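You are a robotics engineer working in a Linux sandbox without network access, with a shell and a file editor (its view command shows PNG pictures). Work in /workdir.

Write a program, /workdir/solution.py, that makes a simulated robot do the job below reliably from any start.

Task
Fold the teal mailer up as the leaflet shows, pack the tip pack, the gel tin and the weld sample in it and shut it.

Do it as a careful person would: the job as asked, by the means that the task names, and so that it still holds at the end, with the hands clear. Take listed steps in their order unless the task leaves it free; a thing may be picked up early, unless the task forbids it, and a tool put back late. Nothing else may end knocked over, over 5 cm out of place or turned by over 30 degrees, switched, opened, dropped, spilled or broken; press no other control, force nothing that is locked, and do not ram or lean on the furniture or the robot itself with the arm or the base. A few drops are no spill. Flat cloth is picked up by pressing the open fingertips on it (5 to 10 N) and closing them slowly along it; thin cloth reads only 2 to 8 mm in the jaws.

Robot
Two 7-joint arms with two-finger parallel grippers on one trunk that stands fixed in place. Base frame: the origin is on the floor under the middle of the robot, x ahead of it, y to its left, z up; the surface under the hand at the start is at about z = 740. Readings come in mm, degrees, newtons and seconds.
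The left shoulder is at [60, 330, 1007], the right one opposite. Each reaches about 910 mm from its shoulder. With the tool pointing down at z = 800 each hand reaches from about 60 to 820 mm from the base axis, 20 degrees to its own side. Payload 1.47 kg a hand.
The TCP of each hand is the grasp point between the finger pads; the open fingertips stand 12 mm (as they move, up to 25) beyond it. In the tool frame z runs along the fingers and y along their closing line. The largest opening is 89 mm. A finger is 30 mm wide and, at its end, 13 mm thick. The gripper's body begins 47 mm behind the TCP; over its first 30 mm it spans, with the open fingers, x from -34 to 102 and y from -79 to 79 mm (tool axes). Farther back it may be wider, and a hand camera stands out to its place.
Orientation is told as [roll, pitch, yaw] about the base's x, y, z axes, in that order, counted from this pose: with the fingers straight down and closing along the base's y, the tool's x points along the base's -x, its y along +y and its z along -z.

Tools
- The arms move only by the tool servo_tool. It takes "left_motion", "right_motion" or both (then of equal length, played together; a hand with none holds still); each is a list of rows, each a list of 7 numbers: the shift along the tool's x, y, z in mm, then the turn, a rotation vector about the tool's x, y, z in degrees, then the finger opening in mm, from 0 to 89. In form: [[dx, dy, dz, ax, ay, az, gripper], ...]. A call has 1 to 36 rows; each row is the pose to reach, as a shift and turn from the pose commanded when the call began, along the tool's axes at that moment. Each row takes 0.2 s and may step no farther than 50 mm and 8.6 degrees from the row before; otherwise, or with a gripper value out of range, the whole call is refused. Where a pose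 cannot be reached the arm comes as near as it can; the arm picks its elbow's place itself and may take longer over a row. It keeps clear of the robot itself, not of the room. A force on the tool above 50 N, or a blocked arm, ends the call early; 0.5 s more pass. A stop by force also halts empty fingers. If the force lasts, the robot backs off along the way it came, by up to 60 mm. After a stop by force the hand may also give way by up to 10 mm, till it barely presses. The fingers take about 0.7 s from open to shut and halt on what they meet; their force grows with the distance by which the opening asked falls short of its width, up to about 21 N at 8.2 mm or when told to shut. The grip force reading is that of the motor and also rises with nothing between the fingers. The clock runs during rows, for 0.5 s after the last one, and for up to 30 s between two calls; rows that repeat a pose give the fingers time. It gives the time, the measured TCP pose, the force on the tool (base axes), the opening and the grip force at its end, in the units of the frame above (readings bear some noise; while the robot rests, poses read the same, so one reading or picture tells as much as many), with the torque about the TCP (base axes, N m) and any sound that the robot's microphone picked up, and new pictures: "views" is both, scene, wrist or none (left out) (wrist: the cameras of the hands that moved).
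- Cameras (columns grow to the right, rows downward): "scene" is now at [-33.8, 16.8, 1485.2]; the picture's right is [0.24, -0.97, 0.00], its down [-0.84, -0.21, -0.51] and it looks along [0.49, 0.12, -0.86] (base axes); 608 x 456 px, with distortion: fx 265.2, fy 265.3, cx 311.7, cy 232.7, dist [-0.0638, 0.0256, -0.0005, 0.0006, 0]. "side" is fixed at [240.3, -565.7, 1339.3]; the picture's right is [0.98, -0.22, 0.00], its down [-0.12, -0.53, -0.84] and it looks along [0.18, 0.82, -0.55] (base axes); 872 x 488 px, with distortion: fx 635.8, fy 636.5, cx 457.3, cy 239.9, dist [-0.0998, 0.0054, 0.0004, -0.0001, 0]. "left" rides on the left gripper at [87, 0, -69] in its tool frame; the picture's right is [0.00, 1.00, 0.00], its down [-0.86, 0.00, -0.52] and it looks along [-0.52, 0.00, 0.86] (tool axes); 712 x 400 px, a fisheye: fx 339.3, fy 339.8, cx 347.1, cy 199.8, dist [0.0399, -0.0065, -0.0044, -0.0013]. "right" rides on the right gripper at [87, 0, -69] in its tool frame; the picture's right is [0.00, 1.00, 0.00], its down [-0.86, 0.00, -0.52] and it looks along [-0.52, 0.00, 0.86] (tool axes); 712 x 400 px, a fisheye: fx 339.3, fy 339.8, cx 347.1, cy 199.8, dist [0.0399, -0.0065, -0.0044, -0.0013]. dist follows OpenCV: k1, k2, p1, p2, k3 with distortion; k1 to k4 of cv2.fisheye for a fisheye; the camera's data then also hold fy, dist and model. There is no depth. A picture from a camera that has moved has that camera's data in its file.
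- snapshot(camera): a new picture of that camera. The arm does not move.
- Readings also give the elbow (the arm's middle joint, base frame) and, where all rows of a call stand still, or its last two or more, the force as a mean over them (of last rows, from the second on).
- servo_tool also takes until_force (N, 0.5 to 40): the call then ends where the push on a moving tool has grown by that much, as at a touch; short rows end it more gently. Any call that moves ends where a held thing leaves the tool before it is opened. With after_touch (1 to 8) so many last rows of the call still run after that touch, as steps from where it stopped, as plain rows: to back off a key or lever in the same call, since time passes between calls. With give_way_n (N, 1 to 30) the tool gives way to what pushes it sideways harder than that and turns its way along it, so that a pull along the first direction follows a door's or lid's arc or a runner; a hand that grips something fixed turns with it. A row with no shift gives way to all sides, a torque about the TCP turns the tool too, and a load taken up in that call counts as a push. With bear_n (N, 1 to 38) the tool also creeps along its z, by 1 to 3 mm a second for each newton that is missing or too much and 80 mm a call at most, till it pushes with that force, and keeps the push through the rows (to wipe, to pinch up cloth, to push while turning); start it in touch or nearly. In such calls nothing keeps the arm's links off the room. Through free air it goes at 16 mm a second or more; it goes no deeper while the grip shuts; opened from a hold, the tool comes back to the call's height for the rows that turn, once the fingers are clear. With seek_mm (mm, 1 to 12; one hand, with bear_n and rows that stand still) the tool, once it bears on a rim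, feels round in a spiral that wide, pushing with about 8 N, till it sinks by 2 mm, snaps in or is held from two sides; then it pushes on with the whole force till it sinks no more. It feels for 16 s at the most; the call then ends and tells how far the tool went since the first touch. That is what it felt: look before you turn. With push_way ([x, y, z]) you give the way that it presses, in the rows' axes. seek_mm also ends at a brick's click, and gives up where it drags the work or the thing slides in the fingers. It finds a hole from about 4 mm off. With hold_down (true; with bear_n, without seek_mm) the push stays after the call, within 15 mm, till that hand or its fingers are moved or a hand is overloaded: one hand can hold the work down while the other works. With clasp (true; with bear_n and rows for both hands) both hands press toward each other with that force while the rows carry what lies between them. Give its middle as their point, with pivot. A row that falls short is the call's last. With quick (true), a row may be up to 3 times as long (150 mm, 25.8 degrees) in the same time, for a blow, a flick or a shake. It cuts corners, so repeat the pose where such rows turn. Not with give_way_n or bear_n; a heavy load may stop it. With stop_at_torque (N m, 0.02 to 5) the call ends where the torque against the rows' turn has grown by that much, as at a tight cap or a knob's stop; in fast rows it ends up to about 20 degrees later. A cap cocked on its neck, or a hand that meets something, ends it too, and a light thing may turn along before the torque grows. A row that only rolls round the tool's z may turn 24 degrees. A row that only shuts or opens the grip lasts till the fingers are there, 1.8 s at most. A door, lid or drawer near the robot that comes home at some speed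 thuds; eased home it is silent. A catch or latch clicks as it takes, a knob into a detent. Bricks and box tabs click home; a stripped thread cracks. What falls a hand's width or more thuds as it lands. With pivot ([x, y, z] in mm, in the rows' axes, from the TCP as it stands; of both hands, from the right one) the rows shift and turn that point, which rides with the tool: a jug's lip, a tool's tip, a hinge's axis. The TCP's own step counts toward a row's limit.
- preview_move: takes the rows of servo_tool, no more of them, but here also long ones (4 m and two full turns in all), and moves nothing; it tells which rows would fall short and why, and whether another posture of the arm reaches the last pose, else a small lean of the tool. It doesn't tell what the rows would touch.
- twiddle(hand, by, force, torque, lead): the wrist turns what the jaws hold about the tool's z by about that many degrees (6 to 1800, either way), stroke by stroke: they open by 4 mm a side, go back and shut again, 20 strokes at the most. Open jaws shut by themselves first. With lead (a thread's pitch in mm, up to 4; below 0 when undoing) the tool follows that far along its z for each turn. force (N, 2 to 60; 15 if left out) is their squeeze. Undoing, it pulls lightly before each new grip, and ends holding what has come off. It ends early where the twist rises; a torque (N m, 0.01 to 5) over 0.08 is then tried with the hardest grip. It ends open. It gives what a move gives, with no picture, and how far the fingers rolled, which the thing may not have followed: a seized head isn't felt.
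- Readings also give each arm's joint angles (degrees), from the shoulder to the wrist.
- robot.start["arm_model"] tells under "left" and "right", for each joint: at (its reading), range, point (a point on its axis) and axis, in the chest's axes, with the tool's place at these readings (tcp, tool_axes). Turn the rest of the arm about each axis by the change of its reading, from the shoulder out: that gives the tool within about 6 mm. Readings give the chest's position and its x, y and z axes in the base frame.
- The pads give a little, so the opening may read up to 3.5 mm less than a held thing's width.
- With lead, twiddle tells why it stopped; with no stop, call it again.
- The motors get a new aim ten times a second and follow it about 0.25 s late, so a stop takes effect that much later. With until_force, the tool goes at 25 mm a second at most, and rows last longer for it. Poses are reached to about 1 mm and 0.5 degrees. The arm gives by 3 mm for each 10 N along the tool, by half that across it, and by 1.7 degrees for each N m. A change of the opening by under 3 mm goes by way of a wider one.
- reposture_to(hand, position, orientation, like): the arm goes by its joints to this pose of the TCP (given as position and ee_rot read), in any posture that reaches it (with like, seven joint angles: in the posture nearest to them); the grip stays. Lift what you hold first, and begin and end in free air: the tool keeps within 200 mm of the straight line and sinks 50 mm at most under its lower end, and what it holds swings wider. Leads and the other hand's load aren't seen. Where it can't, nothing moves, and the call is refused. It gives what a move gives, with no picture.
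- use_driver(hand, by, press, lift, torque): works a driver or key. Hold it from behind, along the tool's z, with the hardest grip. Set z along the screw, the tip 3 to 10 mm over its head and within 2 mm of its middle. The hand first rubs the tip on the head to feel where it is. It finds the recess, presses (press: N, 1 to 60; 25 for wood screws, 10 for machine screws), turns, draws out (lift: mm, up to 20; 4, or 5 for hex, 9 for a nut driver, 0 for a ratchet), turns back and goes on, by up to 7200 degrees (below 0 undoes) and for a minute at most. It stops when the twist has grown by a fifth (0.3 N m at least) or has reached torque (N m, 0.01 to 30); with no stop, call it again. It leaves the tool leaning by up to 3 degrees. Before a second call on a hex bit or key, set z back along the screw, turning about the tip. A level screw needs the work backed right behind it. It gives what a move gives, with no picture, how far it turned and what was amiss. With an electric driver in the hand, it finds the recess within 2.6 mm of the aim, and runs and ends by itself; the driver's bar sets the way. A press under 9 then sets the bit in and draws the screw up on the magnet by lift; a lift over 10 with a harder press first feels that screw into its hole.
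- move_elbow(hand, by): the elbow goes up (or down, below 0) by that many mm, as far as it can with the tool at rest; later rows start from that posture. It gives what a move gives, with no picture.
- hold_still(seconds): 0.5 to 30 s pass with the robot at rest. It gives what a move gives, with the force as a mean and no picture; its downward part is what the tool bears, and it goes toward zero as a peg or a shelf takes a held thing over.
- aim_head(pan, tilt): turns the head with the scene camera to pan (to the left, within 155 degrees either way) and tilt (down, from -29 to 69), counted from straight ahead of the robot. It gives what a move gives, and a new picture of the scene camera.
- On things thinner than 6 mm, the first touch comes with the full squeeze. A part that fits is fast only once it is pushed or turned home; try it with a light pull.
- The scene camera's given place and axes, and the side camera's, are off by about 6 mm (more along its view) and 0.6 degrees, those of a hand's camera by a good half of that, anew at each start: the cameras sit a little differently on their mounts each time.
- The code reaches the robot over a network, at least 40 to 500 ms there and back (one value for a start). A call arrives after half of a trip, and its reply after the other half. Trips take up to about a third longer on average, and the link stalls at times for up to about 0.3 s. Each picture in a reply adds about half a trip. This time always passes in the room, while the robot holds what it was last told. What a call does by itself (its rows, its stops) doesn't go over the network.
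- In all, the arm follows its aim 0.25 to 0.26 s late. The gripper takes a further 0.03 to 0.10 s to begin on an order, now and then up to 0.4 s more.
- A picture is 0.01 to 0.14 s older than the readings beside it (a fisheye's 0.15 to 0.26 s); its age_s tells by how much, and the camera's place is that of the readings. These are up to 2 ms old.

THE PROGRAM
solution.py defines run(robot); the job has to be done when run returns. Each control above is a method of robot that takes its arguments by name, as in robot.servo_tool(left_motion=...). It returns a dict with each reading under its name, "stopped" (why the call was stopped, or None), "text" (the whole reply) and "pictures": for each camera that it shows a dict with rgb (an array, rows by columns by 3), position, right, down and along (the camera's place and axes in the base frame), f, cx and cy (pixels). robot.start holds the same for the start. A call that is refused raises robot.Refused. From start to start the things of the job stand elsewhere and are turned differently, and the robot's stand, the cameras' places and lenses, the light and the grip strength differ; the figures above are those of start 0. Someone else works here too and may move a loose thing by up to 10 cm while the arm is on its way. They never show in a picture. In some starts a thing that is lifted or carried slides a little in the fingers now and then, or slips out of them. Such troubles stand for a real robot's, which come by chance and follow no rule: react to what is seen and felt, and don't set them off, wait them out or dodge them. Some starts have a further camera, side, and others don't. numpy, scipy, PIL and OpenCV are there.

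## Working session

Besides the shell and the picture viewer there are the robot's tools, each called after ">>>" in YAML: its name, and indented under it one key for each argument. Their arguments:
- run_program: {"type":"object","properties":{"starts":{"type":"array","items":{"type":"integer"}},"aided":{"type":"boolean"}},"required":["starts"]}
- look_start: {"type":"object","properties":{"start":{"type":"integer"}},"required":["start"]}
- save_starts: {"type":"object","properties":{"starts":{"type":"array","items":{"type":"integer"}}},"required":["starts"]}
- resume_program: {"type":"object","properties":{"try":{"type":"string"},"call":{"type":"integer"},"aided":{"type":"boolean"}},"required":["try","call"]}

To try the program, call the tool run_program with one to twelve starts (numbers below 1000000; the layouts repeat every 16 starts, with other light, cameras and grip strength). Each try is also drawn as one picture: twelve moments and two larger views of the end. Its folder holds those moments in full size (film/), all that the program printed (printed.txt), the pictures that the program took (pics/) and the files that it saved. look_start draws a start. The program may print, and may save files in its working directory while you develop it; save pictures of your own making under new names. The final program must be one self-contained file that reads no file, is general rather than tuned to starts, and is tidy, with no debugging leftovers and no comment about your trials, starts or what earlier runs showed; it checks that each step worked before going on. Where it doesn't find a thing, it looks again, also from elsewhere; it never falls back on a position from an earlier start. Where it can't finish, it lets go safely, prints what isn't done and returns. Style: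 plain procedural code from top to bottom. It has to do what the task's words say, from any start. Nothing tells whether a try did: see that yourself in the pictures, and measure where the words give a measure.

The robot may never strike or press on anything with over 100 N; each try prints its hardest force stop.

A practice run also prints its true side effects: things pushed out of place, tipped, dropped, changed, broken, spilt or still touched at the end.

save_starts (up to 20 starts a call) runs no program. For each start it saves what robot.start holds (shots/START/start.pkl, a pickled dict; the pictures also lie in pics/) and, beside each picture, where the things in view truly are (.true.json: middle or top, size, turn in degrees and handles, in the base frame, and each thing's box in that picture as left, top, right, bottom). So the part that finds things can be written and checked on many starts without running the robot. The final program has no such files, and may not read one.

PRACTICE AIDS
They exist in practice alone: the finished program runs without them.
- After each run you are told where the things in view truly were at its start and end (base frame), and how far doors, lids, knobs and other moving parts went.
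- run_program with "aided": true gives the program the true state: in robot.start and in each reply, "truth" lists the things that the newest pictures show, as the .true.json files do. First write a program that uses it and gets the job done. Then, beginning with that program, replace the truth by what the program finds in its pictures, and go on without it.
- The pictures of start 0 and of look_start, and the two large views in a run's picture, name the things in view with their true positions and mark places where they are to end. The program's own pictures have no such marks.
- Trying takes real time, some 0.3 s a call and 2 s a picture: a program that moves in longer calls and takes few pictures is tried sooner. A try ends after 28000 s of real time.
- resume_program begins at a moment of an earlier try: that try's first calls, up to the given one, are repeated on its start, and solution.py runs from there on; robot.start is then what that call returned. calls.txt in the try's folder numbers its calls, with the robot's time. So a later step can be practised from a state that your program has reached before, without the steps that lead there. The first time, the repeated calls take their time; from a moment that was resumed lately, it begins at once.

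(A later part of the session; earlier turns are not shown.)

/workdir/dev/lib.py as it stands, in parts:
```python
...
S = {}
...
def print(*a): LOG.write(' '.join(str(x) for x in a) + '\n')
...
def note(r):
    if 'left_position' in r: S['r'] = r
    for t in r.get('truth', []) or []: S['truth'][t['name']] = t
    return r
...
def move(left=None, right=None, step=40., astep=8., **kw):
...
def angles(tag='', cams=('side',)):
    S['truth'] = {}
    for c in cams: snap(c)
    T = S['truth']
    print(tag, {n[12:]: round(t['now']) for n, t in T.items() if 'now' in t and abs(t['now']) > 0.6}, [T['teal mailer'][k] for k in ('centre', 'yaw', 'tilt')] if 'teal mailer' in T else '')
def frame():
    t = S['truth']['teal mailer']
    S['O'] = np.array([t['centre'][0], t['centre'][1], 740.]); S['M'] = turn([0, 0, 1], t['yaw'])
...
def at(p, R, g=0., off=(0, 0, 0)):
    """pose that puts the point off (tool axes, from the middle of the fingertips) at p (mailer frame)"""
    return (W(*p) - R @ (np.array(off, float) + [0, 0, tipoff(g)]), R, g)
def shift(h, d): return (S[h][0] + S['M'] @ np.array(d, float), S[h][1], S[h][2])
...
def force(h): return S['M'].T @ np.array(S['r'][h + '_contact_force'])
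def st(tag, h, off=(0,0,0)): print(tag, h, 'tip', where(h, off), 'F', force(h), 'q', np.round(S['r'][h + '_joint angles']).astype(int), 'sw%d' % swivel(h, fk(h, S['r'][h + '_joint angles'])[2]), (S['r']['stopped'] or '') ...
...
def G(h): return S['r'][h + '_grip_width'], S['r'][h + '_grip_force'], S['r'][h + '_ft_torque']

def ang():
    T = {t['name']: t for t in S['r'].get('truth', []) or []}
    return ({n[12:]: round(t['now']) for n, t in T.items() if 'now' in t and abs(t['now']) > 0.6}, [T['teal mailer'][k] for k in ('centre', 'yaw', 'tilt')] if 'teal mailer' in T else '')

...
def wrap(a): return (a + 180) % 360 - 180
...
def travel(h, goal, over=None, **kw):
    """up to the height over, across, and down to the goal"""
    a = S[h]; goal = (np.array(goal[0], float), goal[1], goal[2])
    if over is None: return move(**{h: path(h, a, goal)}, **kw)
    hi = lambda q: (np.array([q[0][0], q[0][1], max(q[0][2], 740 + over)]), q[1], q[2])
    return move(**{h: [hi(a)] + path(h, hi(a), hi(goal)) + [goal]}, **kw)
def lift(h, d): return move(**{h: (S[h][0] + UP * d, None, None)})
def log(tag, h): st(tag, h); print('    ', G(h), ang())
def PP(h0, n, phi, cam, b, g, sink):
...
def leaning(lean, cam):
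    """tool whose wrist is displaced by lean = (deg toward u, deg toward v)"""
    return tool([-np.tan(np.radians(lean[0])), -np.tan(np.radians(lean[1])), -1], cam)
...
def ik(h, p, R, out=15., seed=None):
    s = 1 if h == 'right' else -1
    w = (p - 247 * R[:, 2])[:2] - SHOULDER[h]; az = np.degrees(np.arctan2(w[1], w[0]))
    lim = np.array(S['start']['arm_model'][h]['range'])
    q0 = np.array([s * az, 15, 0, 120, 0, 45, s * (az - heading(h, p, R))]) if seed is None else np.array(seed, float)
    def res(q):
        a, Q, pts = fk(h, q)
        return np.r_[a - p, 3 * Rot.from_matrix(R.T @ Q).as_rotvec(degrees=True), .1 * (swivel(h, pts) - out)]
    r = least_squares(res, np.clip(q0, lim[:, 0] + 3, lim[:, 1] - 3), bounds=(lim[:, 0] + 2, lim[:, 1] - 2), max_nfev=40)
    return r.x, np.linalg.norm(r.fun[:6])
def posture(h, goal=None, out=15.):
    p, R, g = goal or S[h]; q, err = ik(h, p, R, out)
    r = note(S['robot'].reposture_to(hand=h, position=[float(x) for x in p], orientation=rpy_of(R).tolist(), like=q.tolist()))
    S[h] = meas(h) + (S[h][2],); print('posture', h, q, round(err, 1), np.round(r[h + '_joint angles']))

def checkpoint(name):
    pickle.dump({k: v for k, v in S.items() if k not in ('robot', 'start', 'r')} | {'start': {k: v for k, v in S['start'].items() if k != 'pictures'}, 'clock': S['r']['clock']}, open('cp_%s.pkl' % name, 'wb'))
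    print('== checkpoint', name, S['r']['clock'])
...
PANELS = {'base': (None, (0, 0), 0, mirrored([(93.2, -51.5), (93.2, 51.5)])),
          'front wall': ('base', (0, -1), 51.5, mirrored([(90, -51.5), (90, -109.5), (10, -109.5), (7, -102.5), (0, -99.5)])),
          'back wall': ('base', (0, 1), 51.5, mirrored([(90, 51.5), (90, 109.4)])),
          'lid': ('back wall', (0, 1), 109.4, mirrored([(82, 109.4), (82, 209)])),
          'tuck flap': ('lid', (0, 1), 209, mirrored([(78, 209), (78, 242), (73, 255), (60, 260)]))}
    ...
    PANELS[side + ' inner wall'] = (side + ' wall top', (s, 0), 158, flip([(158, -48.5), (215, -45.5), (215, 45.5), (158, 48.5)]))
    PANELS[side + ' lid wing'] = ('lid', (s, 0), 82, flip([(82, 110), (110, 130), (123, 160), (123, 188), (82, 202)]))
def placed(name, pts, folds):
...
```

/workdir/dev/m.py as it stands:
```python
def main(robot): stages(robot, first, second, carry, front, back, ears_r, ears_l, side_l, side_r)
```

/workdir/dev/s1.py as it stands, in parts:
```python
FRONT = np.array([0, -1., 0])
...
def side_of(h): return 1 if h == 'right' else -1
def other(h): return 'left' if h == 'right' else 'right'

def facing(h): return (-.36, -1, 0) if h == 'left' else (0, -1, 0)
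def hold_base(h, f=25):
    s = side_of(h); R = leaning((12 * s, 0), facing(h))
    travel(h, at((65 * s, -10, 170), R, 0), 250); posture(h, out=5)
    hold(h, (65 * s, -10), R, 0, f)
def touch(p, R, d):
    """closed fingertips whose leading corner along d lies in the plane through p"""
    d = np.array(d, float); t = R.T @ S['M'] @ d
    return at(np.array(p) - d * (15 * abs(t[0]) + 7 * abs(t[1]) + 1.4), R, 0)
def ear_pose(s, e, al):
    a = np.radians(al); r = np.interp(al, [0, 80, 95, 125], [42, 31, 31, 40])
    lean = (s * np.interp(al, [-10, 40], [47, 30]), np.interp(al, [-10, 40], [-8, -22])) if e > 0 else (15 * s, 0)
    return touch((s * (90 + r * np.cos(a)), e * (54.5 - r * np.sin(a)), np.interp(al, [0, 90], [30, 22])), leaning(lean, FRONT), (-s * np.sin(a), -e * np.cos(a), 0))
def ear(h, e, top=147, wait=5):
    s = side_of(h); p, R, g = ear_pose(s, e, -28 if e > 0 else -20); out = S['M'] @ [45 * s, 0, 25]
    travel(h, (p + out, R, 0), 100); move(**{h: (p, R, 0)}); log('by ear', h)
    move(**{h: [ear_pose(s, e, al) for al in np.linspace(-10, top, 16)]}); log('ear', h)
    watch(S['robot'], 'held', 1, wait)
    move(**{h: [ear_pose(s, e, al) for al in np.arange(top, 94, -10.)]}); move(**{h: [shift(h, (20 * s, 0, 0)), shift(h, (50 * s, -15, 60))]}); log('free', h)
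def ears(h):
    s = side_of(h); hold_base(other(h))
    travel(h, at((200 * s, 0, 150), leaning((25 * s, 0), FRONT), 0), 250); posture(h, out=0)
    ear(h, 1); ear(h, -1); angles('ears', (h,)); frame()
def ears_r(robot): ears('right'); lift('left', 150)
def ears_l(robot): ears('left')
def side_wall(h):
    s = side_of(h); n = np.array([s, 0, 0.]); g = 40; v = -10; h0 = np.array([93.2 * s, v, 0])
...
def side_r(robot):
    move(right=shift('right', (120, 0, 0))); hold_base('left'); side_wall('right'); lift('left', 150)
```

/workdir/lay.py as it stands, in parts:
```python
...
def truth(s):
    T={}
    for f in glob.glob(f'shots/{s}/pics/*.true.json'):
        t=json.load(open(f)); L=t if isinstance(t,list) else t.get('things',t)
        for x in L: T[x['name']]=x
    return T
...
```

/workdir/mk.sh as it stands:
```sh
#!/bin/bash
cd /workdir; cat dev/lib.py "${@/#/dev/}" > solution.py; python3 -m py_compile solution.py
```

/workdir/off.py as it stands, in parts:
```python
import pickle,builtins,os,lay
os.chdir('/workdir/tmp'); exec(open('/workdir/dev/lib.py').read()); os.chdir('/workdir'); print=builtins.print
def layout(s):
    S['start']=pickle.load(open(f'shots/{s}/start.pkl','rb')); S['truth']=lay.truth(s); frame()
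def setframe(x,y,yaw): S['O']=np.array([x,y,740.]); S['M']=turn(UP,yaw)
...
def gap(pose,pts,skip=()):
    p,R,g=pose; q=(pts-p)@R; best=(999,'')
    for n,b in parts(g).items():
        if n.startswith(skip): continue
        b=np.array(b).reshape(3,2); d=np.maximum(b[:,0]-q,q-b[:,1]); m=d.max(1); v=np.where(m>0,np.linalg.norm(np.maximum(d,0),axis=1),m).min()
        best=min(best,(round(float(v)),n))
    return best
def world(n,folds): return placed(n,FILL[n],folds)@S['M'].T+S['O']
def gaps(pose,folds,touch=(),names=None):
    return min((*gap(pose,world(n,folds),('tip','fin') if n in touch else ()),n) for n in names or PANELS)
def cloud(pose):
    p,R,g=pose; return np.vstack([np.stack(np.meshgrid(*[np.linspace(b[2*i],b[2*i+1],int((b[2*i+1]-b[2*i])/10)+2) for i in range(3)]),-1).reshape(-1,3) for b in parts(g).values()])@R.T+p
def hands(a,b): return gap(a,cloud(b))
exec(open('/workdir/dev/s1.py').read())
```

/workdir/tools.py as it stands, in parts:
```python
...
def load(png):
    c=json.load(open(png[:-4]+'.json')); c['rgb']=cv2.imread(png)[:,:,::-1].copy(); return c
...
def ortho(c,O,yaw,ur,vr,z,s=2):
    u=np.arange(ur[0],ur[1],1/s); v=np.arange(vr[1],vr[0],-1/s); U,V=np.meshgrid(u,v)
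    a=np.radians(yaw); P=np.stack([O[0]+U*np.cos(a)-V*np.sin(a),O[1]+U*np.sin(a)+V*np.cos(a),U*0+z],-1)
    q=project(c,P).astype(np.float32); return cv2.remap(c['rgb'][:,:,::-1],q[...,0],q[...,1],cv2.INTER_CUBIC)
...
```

```bash
cd /workdir && ./lg | sed -e "s/'//g; s/right /R /g; s/left /L /g; s/ wall//g; s/front/fr/g; s/back/bk/g; s/\[\[/[/; s/  */ /g"
```

```text
== /workdir/runs/029_start0
posture L [ 2.4 -34.5 -6.9 153.7 9.2 61.4 153.8] 0.0 [ 4. -35. -8. 154. 8. 61. 155.]
hold L tip [-64.3 -10.4 3. ] F [ 1.2 -8.4 26.9] q [ 11 -6 -12 164 27 25 136] sw1 
 (0.0, 15.0, [0.03, 0.57, 0.04]) ({L fr ear: -1, L bk ear: -8, fr: 82, bk: 86}, [359.0, 241.0, 741.0], -87.0, 0])
posture R [ 45. -4.5 0.1 137.5 33.3 33.5 -161.8] 0.0 [ 50. -4. -4. 137. 32. 33. -161.]
by ear R tip [120.8 89.4 31. ] F [-0.2 0.1 -0.2] q [ 166 -53 -129 128 -28 -9 -134] sw39 
 (0.0, 16.9, [0.02, -0.03, 0.05]) ({R bk ear: -8, L fr ear: -1, L bk ear: -8, fr: 82, bk: 86}, [360.0, 241.0, 741.0], -87.0, 0])
ear R tip [64.8 18.9 22.9] F [ 0.8 -0.7 0.9] q [ 164 -87 -98 123 -122 61 -59] sw83 
 (0.0, 17.4, [-0.04, 0.01, -0.01]) ({R bk ear: 144, L fr ear: -1, L bk ear: -8, R fr ear: -1, fr: 82, bk: 82}, [360.0, 241.0, 741.0], -87.0, 0])
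held 195.0 ({R bk ear: 144, L fr ear: -1, L bk ear: -8, R fr ear: -1, fr: 82, bk: 80}, [360.0, 241.0, 741.0], -87.0, 0])
free R tip [146.2 8.1 82.1] F [-0.4 0. 0.2] q [ 146 -81 -90 138 -114 62 -62] sw81 
 (0.0, 17.4, [0.02, -0.01, -0.04]) ({L fr ear: -1, L bk ear: -8, fr: 82, bk: 78, R fr ear: -1, R bk ear: 84}, [360.0, 241.0, 741.0], -87.0, 0])
by ear R tip [123. -85.6 30.7] F [1. 0.6 0.1] q [163 -82 -92 128 -90 70 -70] sw82 
 (0.0, 17.4, [0.01, 0.03, -0.02]) ({R fr ear: -1, L fr ear: -1, L bk ear: -8, fr: 82, bk: 78}, [361.0, 241.0, 741.0], -87.0, 0])
ear R tip [ 66.1 -19. 24. ] F [ 2. -1.5 0.2] q [173 -85 -93 110 -89 70 -78] sw83 
 (0.0, 17.2, [-0.02, 0.01, -0.01]) ({R fr ear: 8, L fr ear: -1, fr: 106, L bk ear: -8, bk: 78, R bk ear: 84}, [384.0, 252.0, 742.0], -72.0, 0])
held 212.4 ({R fr ear: 8, L fr ear: -1, fr: 105, L bk ear: -8, bk: 78, R bk ear: 84}, [384.0, 252.0, 741.0], -72.0, 0])
free R tip [144.1 -37.1 81.8] F [ 0. 1.4 -0.1] q [157 -80 -85 126 -82 73 -78] sw82 
 (0.0, 17.1, [0.06, -0.01, 0.02]) ({L fr ear: -1, L bk ear: -8, fr: 82, bk: 78, R fr ear: 8, lid: 1}, [384.0, 252.0, 741.0], -72.0, 0])
ears {L fr ear: -1, L bk ear: -8, fr: 82, bk: 78, R fr ear: 8, lid: 1} [384.0, 252.0, 741.0], -72.0, 0]
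== checkpoint ears_r 219.6
 !! R err 59.0 2.9 R hand out of reach, approached as far as the arm can: row 7 (row 7: joint 1 at its end (1 is at the shoulder); short by 19.0 mm and 3.0 degrees) | R joints allow a turn about the tools z of: [280.0, -60.0]
ABORT
 L tip [-63.6 -14.7 147.6] F [ 0.1 -0.4 0.7] q [ 4 -32 -8 156 9 57 153] sw5 
 R tip [ 76.2 -24.9 225.9] F [ 1.2 0.1 -0.3] q [ 175 -54 -91 91 -49 76 -111] sw60 
abort {tuck flap: -6, lid: 1, L fr ear: -1, fr: 82, L bk ear: -8, bk: 78} [382.0, 251.0, 741.0], -71.0, 0]
```

```bash
cd /workdir && cat > lg <<'E'
#!/bin/bash
d=$(ls -d /workdir/runs/* | tail -${1:-1}); for x in $d; do echo "== $x"; sed -e "s/'//g; s/right /R /g; s/left /L /g; s/ wall//g; s/front/fr/g; s/back/bk/g; s/\[\[/[/; s/\.0\([],]\)/\1/g; s/: /:/g; s/  */ /g" $x/log.txt | cut -c1-${W:-260}; done
E
python3 - <<'E'
s=open('dev/lib.py').read()
s=s.replace("""    return r.x, np.linalg.norm(r.fun[:6])
""","""    q = r.x; twin = np.r_[wrap(q[0] + 180), -q[1], wrap(q[2] + 180), q[3:]]
    return min(q, twin, key=lambda q: max(abs(q[0]), abs(q[2]))), np.linalg.norm(r.fun[:6])
""")
s=s.replace("""def checkpoint(name):""","""def hover(h, goal, out=15., over=290):
    high = lambda q: (np.array([q[0][0], q[0][1], max(q[0][2], 740 + over)]), q[1], q[2])
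    if S[h][0][2] < 739 + over or abs(S[h][2] - goal[2]) > 1: move(**{h: [high(S[h]), (None, None, goal[2])]})
    posture(h, high(goal), out); move(**{h: goal})
def checkpoint(name):""")
s=s.replace("""def log(tag, h): st(tag, h); print('    ', G(h), ang())""","""def log(tag, h): st(tag, h); print('    g', *G(h)[:2], 'oth', force('left' if h == 'right' else 'right'), ang())""")
s=s.replace("print('posture', h, q, round(err, 1), np.round(r[h + '_joint angles']))","print('posture', h, round(err, 1), np.round(r[h + '_joint angles']).astype(int))")
s=s.replace("return ({n[12:]: round(t['now']) for n, t in T.items() if 'now' in t and abs(t['now']) > 0.6}","return ({n[12:]: round(t['now']) for n, t in T.items() if 'now' in t and changed(n, t['now'])}")
s=s.replace("def ang():","def changed(n, a):\n    old = S.setdefault('seen', {}).get(n, 0)\n    if abs(a - old) > 1.2: S['seen'][n] = a\n    return abs(a - old) > 1.2\ndef ang():")
open('dev/lib.py','w').write(s)
s=open('dev/s1.py').read()
s=s.replace("travel(h, at((65 * s, -10, 170), R, 0), 250); posture(h, out=5)","hover(h, at((65 * s, -10, 170), R, 0), 10 if h == 'left' else 25)")
s=s.replace("travel(h, at((200 * s, 0, 150), leaning((25 * s, 0), FRONT), 0), 250); posture(h, out=0)","hover(h, at((200 * s, 0, 150), leaning((25 * s, 0), FRONT), 0), 0 if h == 'left' else 35)")
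a=s.index('def ear_pose'); b=s.index('def ear(')
s=s[:a]+'''def ear_pose(s, e, al):
    a = np.radians(al); r = np.interp(al, [0, 40, 85, 95, 125], [45, 42, 31, 31, 40])
    lean = (s * np.interp(al, [10, 70], [42, 25]), np.interp(al, [10, 60], [0, -22])) if e > 0 else (12 * s, np.interp(al, [40, 110], [-15, 0]))
    return touch((s * (90 + r * np.cos(a)), e * (52.5 - r * np.sin(a)), 16), leaning(lean, FRONT), (-s * np.sin(a), -e * np.cos(a), 0))
'''+s[b:]
open('dev/s1.py','w').write(s)
E
cat > t3.py <<'E'
exec(open('off.py').read()); layout(0); setframe(360,240,-90)
F={'front wall':84,'back wall':84}
names=[n for n in PANELS if 'left' not in n]
for e,nm in ((1,'right back ear'),(-1,'right front ear')):
  for al in (-28,-10,0,15,30,45,60,90,120,147):
    q=ear_pose(1,e,al); f=F|{nm:max(al,0)}; c=cloud(q)
    print(al,gaps(q,f,(nm,),[n for n in names if 'outer' not in n and 'inner' not in n and 'top' not in n and n!='base']),gaps(q,f,names=['right lid wing'])[:2],'low',round(c[:,2].min()-740),'kn',round(c[c[:,1]<240-225][:,2].min()-740))
  F[nm]=85
E
python3 t3.py
```

```text
-28 (9, 'body0', 'right lid wing') (9, 'body0') low 11 kn 16
-10 (5, 'kn1', 'right lid wing') (5, 'kn1') low 11 kn 16
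0 (1, 'kb1', 'right lid wing') (1, 'kb1') low 11 kn 16
15 (1, 'kb1', 'right lid wing') (1, 'kb1') low 11 kn 18
30 (14, 'body0', 'right lid wing') (14, 'body0') low 10 kn 25
45 (18, 'link1', 'right back ear') (19, 'body0') low 9 kn 31
60 (16, 'link1', 'right back ear') (34, 'body0') low 8 kn 43
90 (15, 'link1', 'right back ear') (28, 'box') low 8 kn 186
120 (21, 'link1', 'right back ear') (35, 'box') low 8 kn 226Traceback (most recent call last):
  File "/workdir/t3.py", line 7, in <module>
    print(al,gaps(q,f,(nm,),[n for n in names if 'outer' not in n and 'inner' not in n and 'top' not in n and n!='base']),gaps(q,f,names=['right lid wing'])[:2],'low',round(c[:,2].min()-740),'kn',round(c[c[:,1]<240-225][:,2].min()-740))
                                                                                                                                                                                                          ~~~~~~~~~~~~~~~~~~~~~~~~~~^^
    return umr_minimum(a, axis, None, out, keepdims, initial, where)
ValueError: zero-size array to reduction operation minimum which has no identity
```

```bash
cd /workdir && cat > t3.py <<'E'
exec(open('off.py').read()); layout(0); setframe(360,240,-90)
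def pose(al,lean,az,z):
    a=np.radians(al); r=np.interp(al,[0,40,85],[44,42,31]); R=leaning(lean,(np.sin(np.radians(az)),-np.cos(np.radians(az)),0))
    return touch((90+r*np.cos(a),52.5-r*np.sin(a),z),R,(-np.sin(a),-np.cos(a),0))
C=[world('right lid wing',{'back wall':b}) for b in (80,85,90)]
out=[]
for az in (-30,-15,0,15,30,45):
  for lu in (35,40,45,50):
    for lv in (5,0,-5,-10,-15):
      for z in (14,20):
        w=min(gap(pose(al,(lu,lv),az,z),c) for al in (-30,-20,-10,0,10,20,30) for c in C); c=cloud(pose(0,(lu,lv),az,z)); far=c[c[:,1]<240-235]
        out.append((w,az,lu,lv,z,round(far[:,2].min()-740), round(240-c[c[:,2]<740+130][:,1].min())))
for o in sorted([o for o in out if o[5]>12],reverse=True)[:14]: print(o)
E
python3 t3.py
python3 - <<'E'
import tools,lay,cv2,numpy as np
T=lay.truth(0); m=T['teal mailer']; c=tools.load('shots/0/pics/000_left.png')
k=3; im=tools.ortho(c,m['centre'],m['yaw'],(-230,230),(-120,275),742.7,k); im=(255*(im/255.)**.7).astype(np.uint8)
exec(open('off.py').read())
for n,v in PANELS.items(): cv2.polylines(im,[np.array([((u+230)*k,(275-w)*k) for u,w in v[3]],np.int32)],True,(0,0,255),1)
cv2.imwrite('v.png',im)
E
```

```text
((10, 'kb1'), 45, 50, -10, 20, 16, 352)
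((9, 'kb1'), -30, 45, 0, 20, 16, 316)
((9, 'kb1'), -30, 45, -5, 20, 15, 317)
((8, 'kb1'), 45, 50, 5, 20, 13, 354)
((8, 'body0'), 45, 45, -10, 14, 17, 330)
((7, 'kb1'), 45, 50, -5, 20, 18, 354)
((7, 'kb1'), -30, 45, 5, 20, 17, 321)
((7, 'body0'), 45, 45, -10, 20, 23, 324)
((7, 'body0'), -30, 45, -10, 20, 18, 317)
((6, 'kb1'), 45, 50, 0, 20, 15, 354)
((6, 'kb1'), -15, 45, 5, 20, 14, 310)
((6, 'kb1'), -15, 45, 0, 20, 14, 312)
((6, 'body0'), -30, 45, -15, 20, 16, 316)
((5, 'kb1'), 45, 45, -5, 14, 22, 331)
```

View /workdir/v.png

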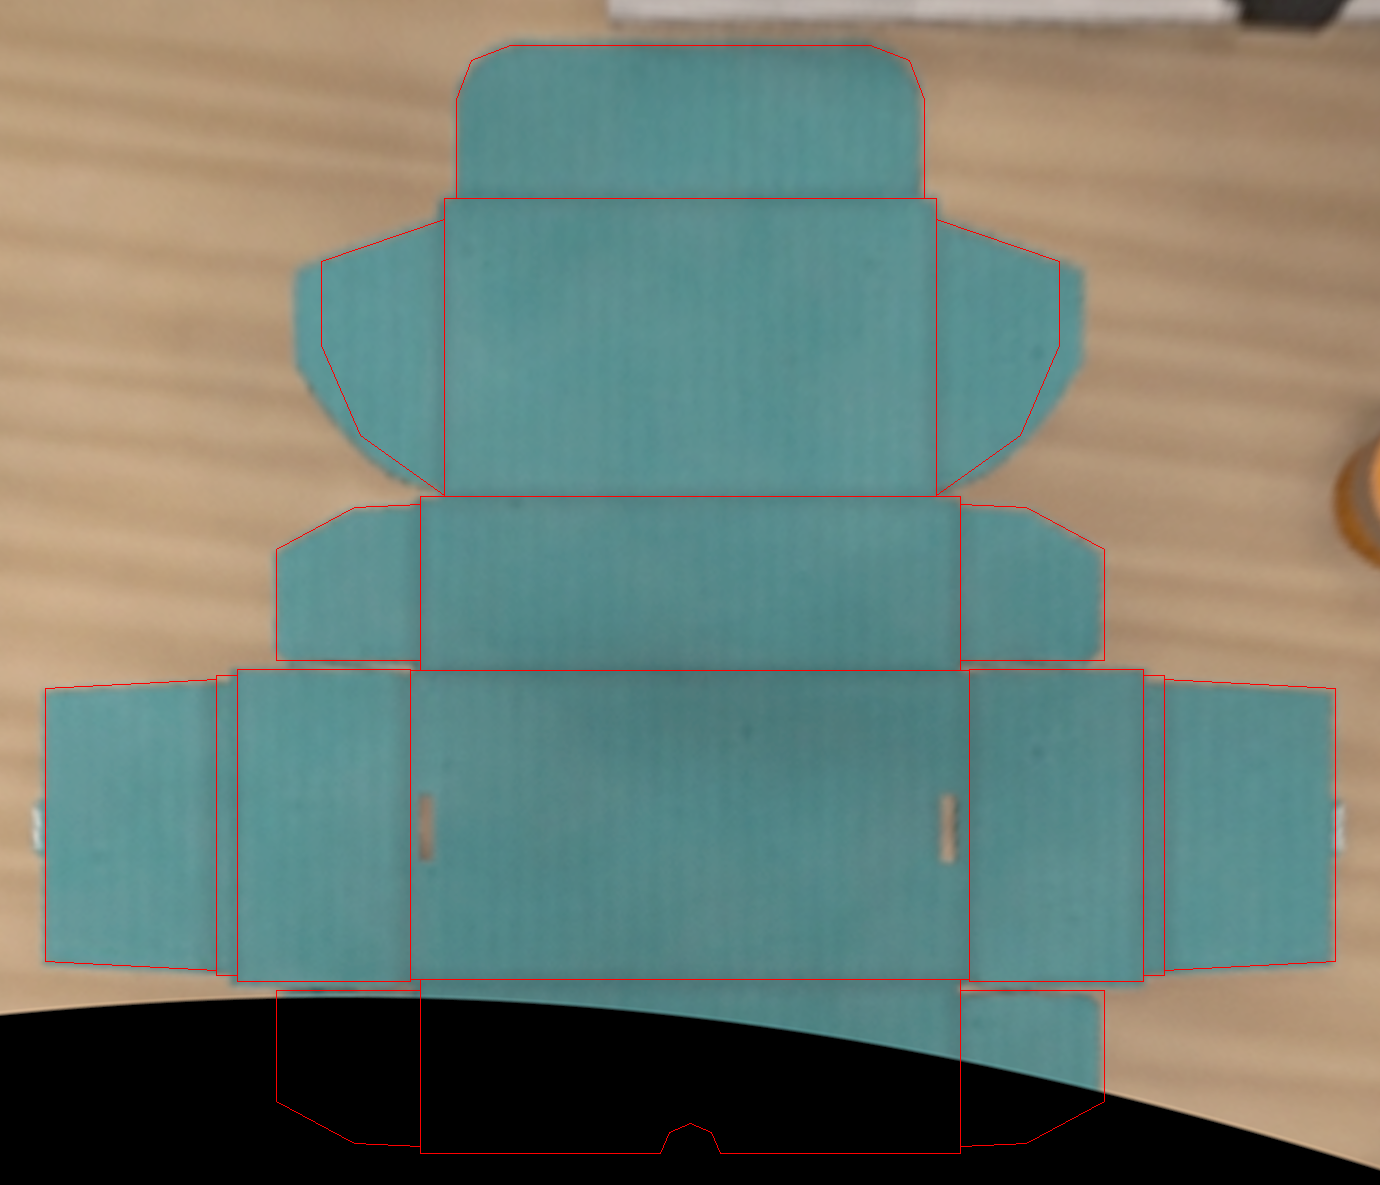

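```bash
cd /workdir && sed -i 's/flip(\[(82, 110), (110, 130), (123, 160), (123, 188), (82, 202)\])/flip([(82, 110), (100, 117), (113, 129), (131.5, 153), (131.5, 185), (82, 202)])/' dev/lib.py && cat > t3.py <<'E'
exec(open('off.py').read()); layout(0); setframe(360,240,-90)
def pose(al,lean,az,z):
    a=np.radians(al); r=np.interp(al,[0,40,85,95,125],[42,42,34,34,40]); R=leaning(lean,(np.sin(np.radians(az)),-np.cos(np.radians(az)),0))
    return touch((90+r*np.cos(a),52.5-r*np.sin(a),z),R,(-np.sin(a),-np.cos(a),0))
C=np.vstack([world(n,{'back wall':b,'front wall':84})[::2] for b in (80,88) for n in ('right lid wing','lid','front wall','right front ear')])
for az in (90,75):
 for al in (-30,-10,10,30,50,70,90,110,130,147):
  out=[]; E=world('right back ear',{'back wall':85,'right back ear':max(al,-9)})
  for lu in (10,20,30,35,40):
    for lv in (10,0,-10,-20,-30):
      for z in (16,28):
        q=pose(al,(lu,lv),az,z); w=min(gap(q,C),gap(q,E,('tip','fin')))
        out.append((w[0],lu,lv,z))
  print(az,al,*sorted(out,reverse=True)[:7])
E
python3 t3.py
```

```text
90 -30 (16, 40, -10, 28) (15, 40, 0, 28) (15, 40, -20, 28) (14, 40, 10, 28) (14, 40, 10, 16) (12, 40, -30, 28) (11, 40, 0, 16)
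90 -10 (25, 40, 0, 28) (25, 40, -10, 28) (24, 40, 10, 28) (23, 40, -20, 28) (20, 40, -30, 28) (19, 40, 10, 16) (18, 40, 0, 16)
90 10 (28, 40, 10, 28) (28, 40, 0, 28) (27, 40, -10, 28) (26, 40, -20, 28) (24, 40, -30, 28) (22, 35, -10, 28) (21, 35, 0, 28)
90 30 (29, 40, 0, 28) (29, 40, -10, 28) (28, 40, -20, 28) (27, 40, 10, 28) (25, 40, -30, 28) (23, 40, 10, 16) (22, 40, 0, 16)
90 50 (24, 40, -10, 16) (24, 40, -30, 28) (23, 40, 0, 28) (23, 40, -10, 28) (22, 40, -20, 28) (22, 40, -20, 16) (21, 40, 10, 28)
90 70 (18, 40, -30, 28) (16, 35, -30, 28) (15, 40, 0, 16) (14, 40, -10, 16) (13, 40, -20, 28) (12, 40, 0, 28) (12, 40, -10, 28)
90 90 (10, 40, -20, 28) (9, 40, -20, 16) (8, 40, 0, 16) (7, 40, -30, 28) (5, 35, -20, 28) (5, 35, -20, 16) (4, 10, -30, 28)
90 110 (10, 10, -30, 28) (8, 20, -30, 28) (5, 30, -30, 28) (3, 40, -30, 28) (3, 35, -30, 28) (2, 40, -20, 16) (2, 35, -10, 16)
90 130 (9, 10, -30, 28) (5, 20, -30, 28) (2, 30, -30, 28) (-1, 35, -30, 28) (-1, 10, -30, 16) (-2, 40, -30, 28) (-3, 40, -10, 16)
90 147 (3, 10, -30, 28) (0, 20, -30, 28) (-2, 30, -30, 28) (-3, 35, -30, 28) (-5, 40, -30, 28) (-5, 35, -30, 16) (-6, 40, -20, 28)
75 -30 (14, 40, -30, 28) (13, 40, -20, 28) (9, 35, -30, 28) (8, 40, -10, 28) (8, 40, -10, 16) (7, 40, 0, 16) (7, 40, -20, 16)
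75 -10 (25, 40, -30, 28) (24, 40, -20, 28) (21, 40, -10, 28) (19, 35, -30, 28) (18, 40, 0, 28) (18, 35, -20, 28) (17, 40, 0, 16)
75 10 (27, 40, -10, 28) (27, 40, -20, 28) (26, 40, 0, 28) (25, 35, -20, 28) (23, 40, 10, 28) (22, 40, -30, 28) (22, 35, -10, 28)
75 30 (29, 40, -10, 28) (28, 40, 0, 28) (28, 40, -20, 28) (27, 35, -20, 28) (24, 40, 10, 28) (24, 35, -10, 28) (22, 30, -20, 28)
75 50 (30, 40, -20, 28) (29, 40, -10, 28) (26, 35, -20, 28) (24, 40, 0, 28) (23, 40, -10, 16) (22, 40, 0, 16) (22, 35, -10, 28)
75 70 (23, 40, -20, 28) (22, 40, -10, 28) (22, 40, -10, 16) (18, 35, -20, 28) (17, 40, -20, 16) (16, 40, 0, 28) (16, 40, -30, 28)
75 90 (18, 40, -10, 16) (13, 40, -20, 28) (13, 40, -30, 28) (13, 35, -10, 16) (13, 35, -30, 28) (13, 30, -30, 28) (12, 40, -10, 28)
75 110 (10, 40, -10, 16) (10, 10, -30, 28) (9, 35, -20, 28) (8, 40, -20, 28) (8, 35, -30, 28) (8, 30, -20, 16) (8, 20, -30, 28)
75 130 (9, 10, -30, 28) (6, 20, -30, 28) (4, 40, -20, 28) (3, 30, -30, 28) (1, 35, -30, 28) (0, 40, -30, 28) (0, 35, -20, 16)
75 147 (4, 10, -30, 28) (1, 40, -20, 16) (1, 20, -30, 28) (-2, 30, -30, 28) (-4, 40, -20, 28) (-4, 35, -30, 28) (-5, 40, -30, 28)
```

```bash
cd /workdir && python3 - <<'E'
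s=open('dev/s1.py').read()
a=s.index('def ear_pose'); b=s.index('def ears_r(')
s=s[:a]+'''def ear_pose(s, e, al, R, z):
    a = np.radians(al); r = np.interp(al, [0, 40, 85, 95, 125], [42, 42, 31, 31, 40])
    return touch((s * (90 + r * np.cos(a)), e * (52.5 - r * np.sin(a)), z), R, (-s * np.sin(a), -e * np.cos(a), 0))
def ear(h, e, a0, top, R, z, wait):
    s = side_of(h); P = lambda al: ear_pose(s, e, al, R(al), z); p = P(a0)
    travel(h, (p[0] + S['M'] @ [35 * s, 0, 30], p[1], 0), 100); move(**{h: p}); log('by ear', h)
    move(**{h: [P(al) for al in np.arange(a0 + 10, top + 1, 10)]}); log('ear', h)
    if wait: note(S['robot'].hold_still(seconds=wait))
    move(**{h: [P(al) for al in np.arange(top, 94, -10.)] + [P(min(top, 95))]}); move(**{h: [shift(h, (25 * s, 0, 0)), shift(h, (70 * s, -10, 60))]}); log('free', h)
def ears(h):
    s = side_of(h); hold_base(other(h)); R = leaning((38 * s, 0), (s, 0, 0))
    hover(h, at((180 * s, 70, 100), R, 0), 10)
    ear(h, 1, -30, 80, lambda al: R, 22, 0)
    R = leaning((25 * s, -22), facing(h))
    hover(h, at((180 * s, 0, 120), R, 0), 0 if h == 'left' else 35)
    ear(h, 1, 17, 147, lambda al: R, 18, 5)
    ear(h, -1, -23, 147, lambda al: leaning((12 * s, np.interp(al, [40, 110], [-15, 0])), facing(h)), 16, 5); angles('ears', (h,)); frame()
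'''+s[b:]
s=s.replace("move(right=shift('right', (120, 0, 0))); hold_base","hover('right', at((220, 0, 200), leaning((0, 0), FRONT), 40), 25); hold_base")
s=s.replace("def ears_l(robot): ears('left')","def ears_l(robot):\n    move(left=shift('left', (-120, 0, 0))); ears('left')")
open('dev/s1.py','w').write(s)
E
./mk.sh s1.py m.py; ./rs 27 back
```

```text
try 027_start0 call (0.0, 68)
```

>>> resume_program:
  try: "027_start0"
  call: 68
  aided: true

```text
start 0: the program ran to its end; ended at 288 s after 65 calls; force stops 0; side effects: sample box is still touched; picture: runs/030_start0/film.png
truly, at the start (base frame, mm): teal mailer middle [403.0, 233.0, 741.0], turned -86.0 degrees; tip pack middle [325.0, -50.0, 748.0], turned 165.0 degrees; teal mailer inside top [407.0, 234.0, 743.0], turned -86.0 degrees; gel tin middle [529.0, 3.0, 749.0], turned -124.0 degrees; weld sample middle [588.0, -79.0, 749.0], turned 147.0 degrees; teal mailer right inner wall middle [416.0, 48.0, 741.0], turned to -0.0 degrees (shut 90.0, open 0.0); teal mailer right wall top middle [414.0, 79.0, 741.0], turned to -0.0 degrees (shut 90.0, open 0.0); teal mailer right outer wall middle [412.0, 111.0, 741.0], turned to -0.0 degrees (shut 90.0, open 0.0); teal mailer right back ear middle [490.0, 127.0, 741.0], turned to 0.0 degrees (shut 90.0, open 0.0); teal mailer back wall middle [483.0, 239.0, 741.0], turned to -0.0 degrees (shut 90.0, open 0.0); teal mailer left back ear middle [474.0, 351.0, 741.0], turned to 0.0 degrees (shut 90.0, open 0.0); teal mailer left outer wall middle [394.0, 356.0, 741.0], turned to -0.0 degrees (shut 90.0, open 0.0); teal mailer right front ear middle [332.0, 116.0, 741.0], turned to -0.0 degrees (shut 90.0, open 0.0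); teal mailer lid middle [562.0, 245.0, 741.0], turned to -0.0 degrees (shut 90.0, open 0.0); teal mailer left wall top middle [392.0, 388.0, 741.0], turned to -0.0 degrees (shut 90.0, open 0.0); teal mailer front wall middle [323.0, 228.0, 741.0], turned to 0.0 degrees (shut 90.0, open 0.0)
truly, at the end (base frame, mm): teal mailer middle [361.0, 246.0, 741.0], turned -88.0 degrees; tip pack middle [325.0, -50.0, 748.0], turned 165.0 degrees; teal mailer inside top [365.0, 246.0, 743.0], turned -88.0 degrees; gel tin middle [529.0, 3.0, 749.0], turned -124.0 degrees; weld sample middle [588.0, -79.0, 749.0], turned 147.0 degrees; teal mailer right front ear middle [329.0, 150.0, 773.0], turned to 78.0 degrees (shut 90.0, open 0.0); teal mailer right back ear middle [399.0, 155.0, 773.0], turned to 83.3 degrees (shut 90.0, open 0.0); teal mailer right outer wall middle [366.0, 123.0, 742.0], turned to 0.1 degrees (shut 90.0, open 0.0); teal mailer front wall middle [304.0, 244.0, 770.0], turned to 78.6 degrees (shut 90.0, open 0.0); teal mailer left front ear middle [299.0, 356.0, 768.0], turned to -0.9 degrees (shut 90.0, open 0.0); teal mailer right wall top middle [367.0, 91.0, 742.0], turned to -0.3 degrees (shut 90.0, open 0.0); teal mailer back wall middle [418.0, 248.0, 770.0], turned to 78.9 degrees (shut 90.0, open 0.0); teal mailer right lid wing middle [436.0, 146.0, 848.0], turned to 0.3 degrees (shut 90.0, open 0.0); teal mailer right inner wall middle [368.0, 60.0, 742.0], turned to 0.3 degrees (shut 90.0, open 0.0); teal mailer left wall top middle [355.0, 401.0, 742.0], turned to -0.0 degrees (shut 90.0, open 0.0); teal mailer left inner wall middle [354.0, 432.0, 742.0], turned to -0.0 degrees (shut 90.0, open 0.0)
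truly, parts that move: teal mailer right inner wall turns from 90 (shut) to 0 (open) degrees: -0 at the start, -0 to 0.3 on the way, 0.3 at the end; teal mailer right wall top turns from 90 (shut) to 0 (open) degrees: -0 at the start, -0.3 to -0 on the way, -0.3 at the end; teal mailer right outer wall turns from 90 (shut) to 0 (open) degrees: -0 at the start, -0 to 0.1 on the way, 0.1 at the end; teal mailer right back ear turns from 90 (shut) to 0 (open) degrees: 0 at the start, -8.3 to 143 on the way, 83.3 at the end; teal mailer back wall turns from 90 (shut) to 0 (open) degrees: -0 at the start, -0 to 86 on the way, 78.9 at the end; teal mailer left back ear turns from 90 (shut) to 0 (open) degrees: 0 at the start, -8.3 to 147.2 on the way, 86 at the end; teal mailer left outer wall turns from 90 (shut) to 0 (open) degrees: -0 at the start, -0 to 0.1 on the way, 0.1 at the end; teal mailer right front ear turns from 90 (shut) to 0 (open) degrees: -0 at the start, -1 to 151.5 on the way, 78 at the end
```

```bash
cd /workdir && ./lg
```

```text
== /workdir/runs/030_start0
posture L 0.0 [ 6 -38 -10 140 6 78 159]
hold L tip [-65.7 -9.9 3. ] F [ 1.7 -8.8 25.3] q [ 13 -6 -14 164 26 25 137] sw1 
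 g 0.0 14.8 oth [-1.1 -0.3 -0.3] ({L bk ear:-8, fr:82, bk:86}, [359, 241, 741], -87, 0])
posture R 0.0 [101 -10 -62 122 32 43 106]
by ear R tip [119.5 85.8 21.6] F [-0.1 -0.4 0.7] q [ 84 41 -48 115 96 51 63] sw-29 
 g 0.0 17.0 oth [ 1.2 -6.9 24.6] ({R bk ear:-8}, [360, 241, 741], -87, 0])
ear R tip [109.8 23.2 21.8] F [ 1.4 1.9 -0.5] q [ 93 35 -47 123 100 44 61] sw-24 
 g 0.0 16.8 oth [ 0.9 -6.9 23.8] ({R bk ear:82}, [360, 241, 741], -87, 0])
free R tip [179.2 13.8 80.6] F [-0.7 0.5 -0.7] q [100 15 -58 136 85 38 63] sw-12 
 g 0.0 17.4 oth [ 0.7 -5.5 23.5] ({R bk ear:42}, [360, 241, 741], -87, 0])
posture R 0.0 [113 -34 -54 135 -48 42 -89]
by ear R tip [135.4 57.9 17.5] F [-0.6 0.5 -0.5] q [ 176 -40 -130 123 -102 20 -50] sw29 
 g 0.0 17.0 oth [ 0.7 -5.5 23.5] ({}, [361, 241, 741], -87, 0])
ear R tip [65.5 18.1 17.3] F [ 0.1 -1.4 0.7] q [ 176 -59 -113 118 -106 43 -51] sw52 
 g 0.0 17.7 oth [ 1.2 -3.6 21.8] ({R bk ear:143, bk:80}, [361, 241, 741], -87, 0])
free R tip [166.9 10.3 75.8] F [0.1 1. 0.8] q [149 -46 -99 137 -99 36 -56] sw45 
 g 0.0 16.9 oth [-1.2 -3.2 22.4] ({bk:78}, [361, 242, 741], -87, 0])
by ear R tip [122. -83.8 16.3] F [ 0.3 -1. -0.7] q [ 176 -49 -107 130 -88 49 -54] sw45 
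 g 0.0 17.6 oth [ 1.5 -3.4 20.8] ({}, [361, 242, 741], -88, 0])
ear R tip [ 66.4 -17.3 14.9] F [ 0. 0.7 -1.1] q [175 -82 -96 107 -86 70 -80] sw79 
 g 0.0 17.4 oth [ 0.1 -2. 20.8] ({R fr ear:152, R bk ear:83, fr:78}, [361, 242, 741], -87, 0])
free R tip [168.8 -31.3 75.1] F [-0.3 -0.2 0.7] q [154 -76 -86 129 -82 73 -77] sw77 
 g 0.0 17.1 oth [ 0.9 -2. 22.1] ({fr:76, R fr ear:89}, [361, 242, 741], -88, 0])
ears {L fr ear:-1, L bk ear:-8, fr:76, bk:78, R fr ear:89} [361, 242, 741], -88, 0]
== checkpoint ears_r 228.6
posture R 0.0 [ 4 23 64 94 -17 65 -112]
hold R tip [64.1 -8.7 2.4] F [ 8.6 -2.1 25.2] q [ 18 42 43 110 -39 32 -100] sw27 
 g 0.0 17.4 oth [0.7 0.2 0.9] ({R fr ear:78, fr:79, lid:1}, [360, 244, 741], -88, 0])
posture L 0.0 [ 25 -10 -57 117 24 88 57]
by ear L tip [-119.8 84.7 22.4] F [-0.3 -0.7 0.4] q [ 23 24 -49 132 58 68 24] sw-17 
 g 0.0 17.1 oth [ 7.7 -2.6 24.6] ({}, [361, 245, 741], -88, 0])
ear L tip [-108.4 21.9 22.7] F [-0.5 -1.6 1.2] q [ 27 13 -53 146 53 60 24] sw-10 
 g 0.0 17.0 oth [ 5.6 -2.2 25.2] ({L bk ear:85}, [361, 245, 741], -88, 0])
free L tip [-179.1 12.5 84.9] F [ 0.9 0.3 -0.7] q [ 23 3 -61 140 35 68 31] sw-2 
 g 0.0 17.2 oth [ 6.9 -1.4 24.3] ({bk:86, L bk ear:44}, [361, 245, 741], -88, 0])
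posture L 0.0 [-42 -40 -1 146 32 76 115]
by ear L tip [-134.4 57.3 17.9] F [1.2 0.6 0.7] q [-25 0 7 156 74 30 80] sw0 
 g 0.0 16.8 oth [ 4.6 -1.9 23.8] ({}, [361, 245, 741], -88, 0])
ear L tip [-63.5 17.4 17.8] F [ 0.4 -0.5 0.1] q [-17 -9 14 166 90 26 80] sw-2 
 g 0.0 17.4 oth [ 3.6 -1.7 23.5] ({L bk ear:147, bk:81}, [361, 245, 741], -88, 0])
free L tip [-166.6 11.1 76.7] F [ 0.4 -0.5 -0.1] q [-36 -19 4 163 52 42 92] sw-1 
 g 0.0 17.1 oth [ 4.8 -1.2 23.8] ({bk:79, L bk ear:86}, [361, 246, 741], -88, 0])
 !! L err 32.0 1.8 L hand out of reach, approached as far as the arm can:row 4 (row 4:the arm would meet the robots body; short by 10.0 mm and 2.0 degrees) | L joints allow a turn about the tools z of:[350, 0]
ABORT
 L tip [-156.8 -71.8 75.8] F [-0.2 0.9 -0.2] q [-24 -50 -13 182 14 42 121] sw11 
 R tip [61.5 -7.8 2.6] F [ 4.9 -1.1 23.9] q [ 18 43 43 109 -39 32 -100] sw27 
abort {R fr ear:78, R bk ear:83, fr:79, L fr ear:-1, bk:79} [361, 246, 741], -88, 0]
```

```bash
cd /workdir && cat > t4.py <<'E'
import tools,lay,cv2,numpy as np
ims=[]
for s in range(16):
    T=lay.truth(s); c=tools.load(f'shots/{s}/pics/000_scene.png'); k=.42
    im=tools.ortho(c,(0,0),-90,(-750,350),(150,900),740,k); im=(255*(im/255.)**.75).astype(np.uint8)
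    P=lambda x,y:(int((750-y)*k),int((900-x)*k))
    for x in range(200,900,100): cv2.line(im,P(x,750),P(x,-350),(255,255,0) if x==700 else (120,120,120),1); cv2.putText(im,str(x),P(x,748),0,.3,(0,255,255))
    for y in range(-200,700,200): cv2.line(im,P(150,y),P(900,y),(120,120,120),1); cv2.putText(im,str(y),P(155,y),0,.3,(0,255,255))
    for n in ('tip pack','gel tin','weld sample'):
        if n in T: cv2.circle(im,P(*T[n]['centre'][:2]),14,(0,0,255),1)
    cv2.putText(im,f"{s}",(30,16),0,.6,(255,255,255),2); ims.append(im)
cv2.imwrite('v.png',np.vstack([np.hstack(ims[i:i+4]) for i in range(0,16,4)]))
E
python3 t4.py
```

```text
(no output)
```

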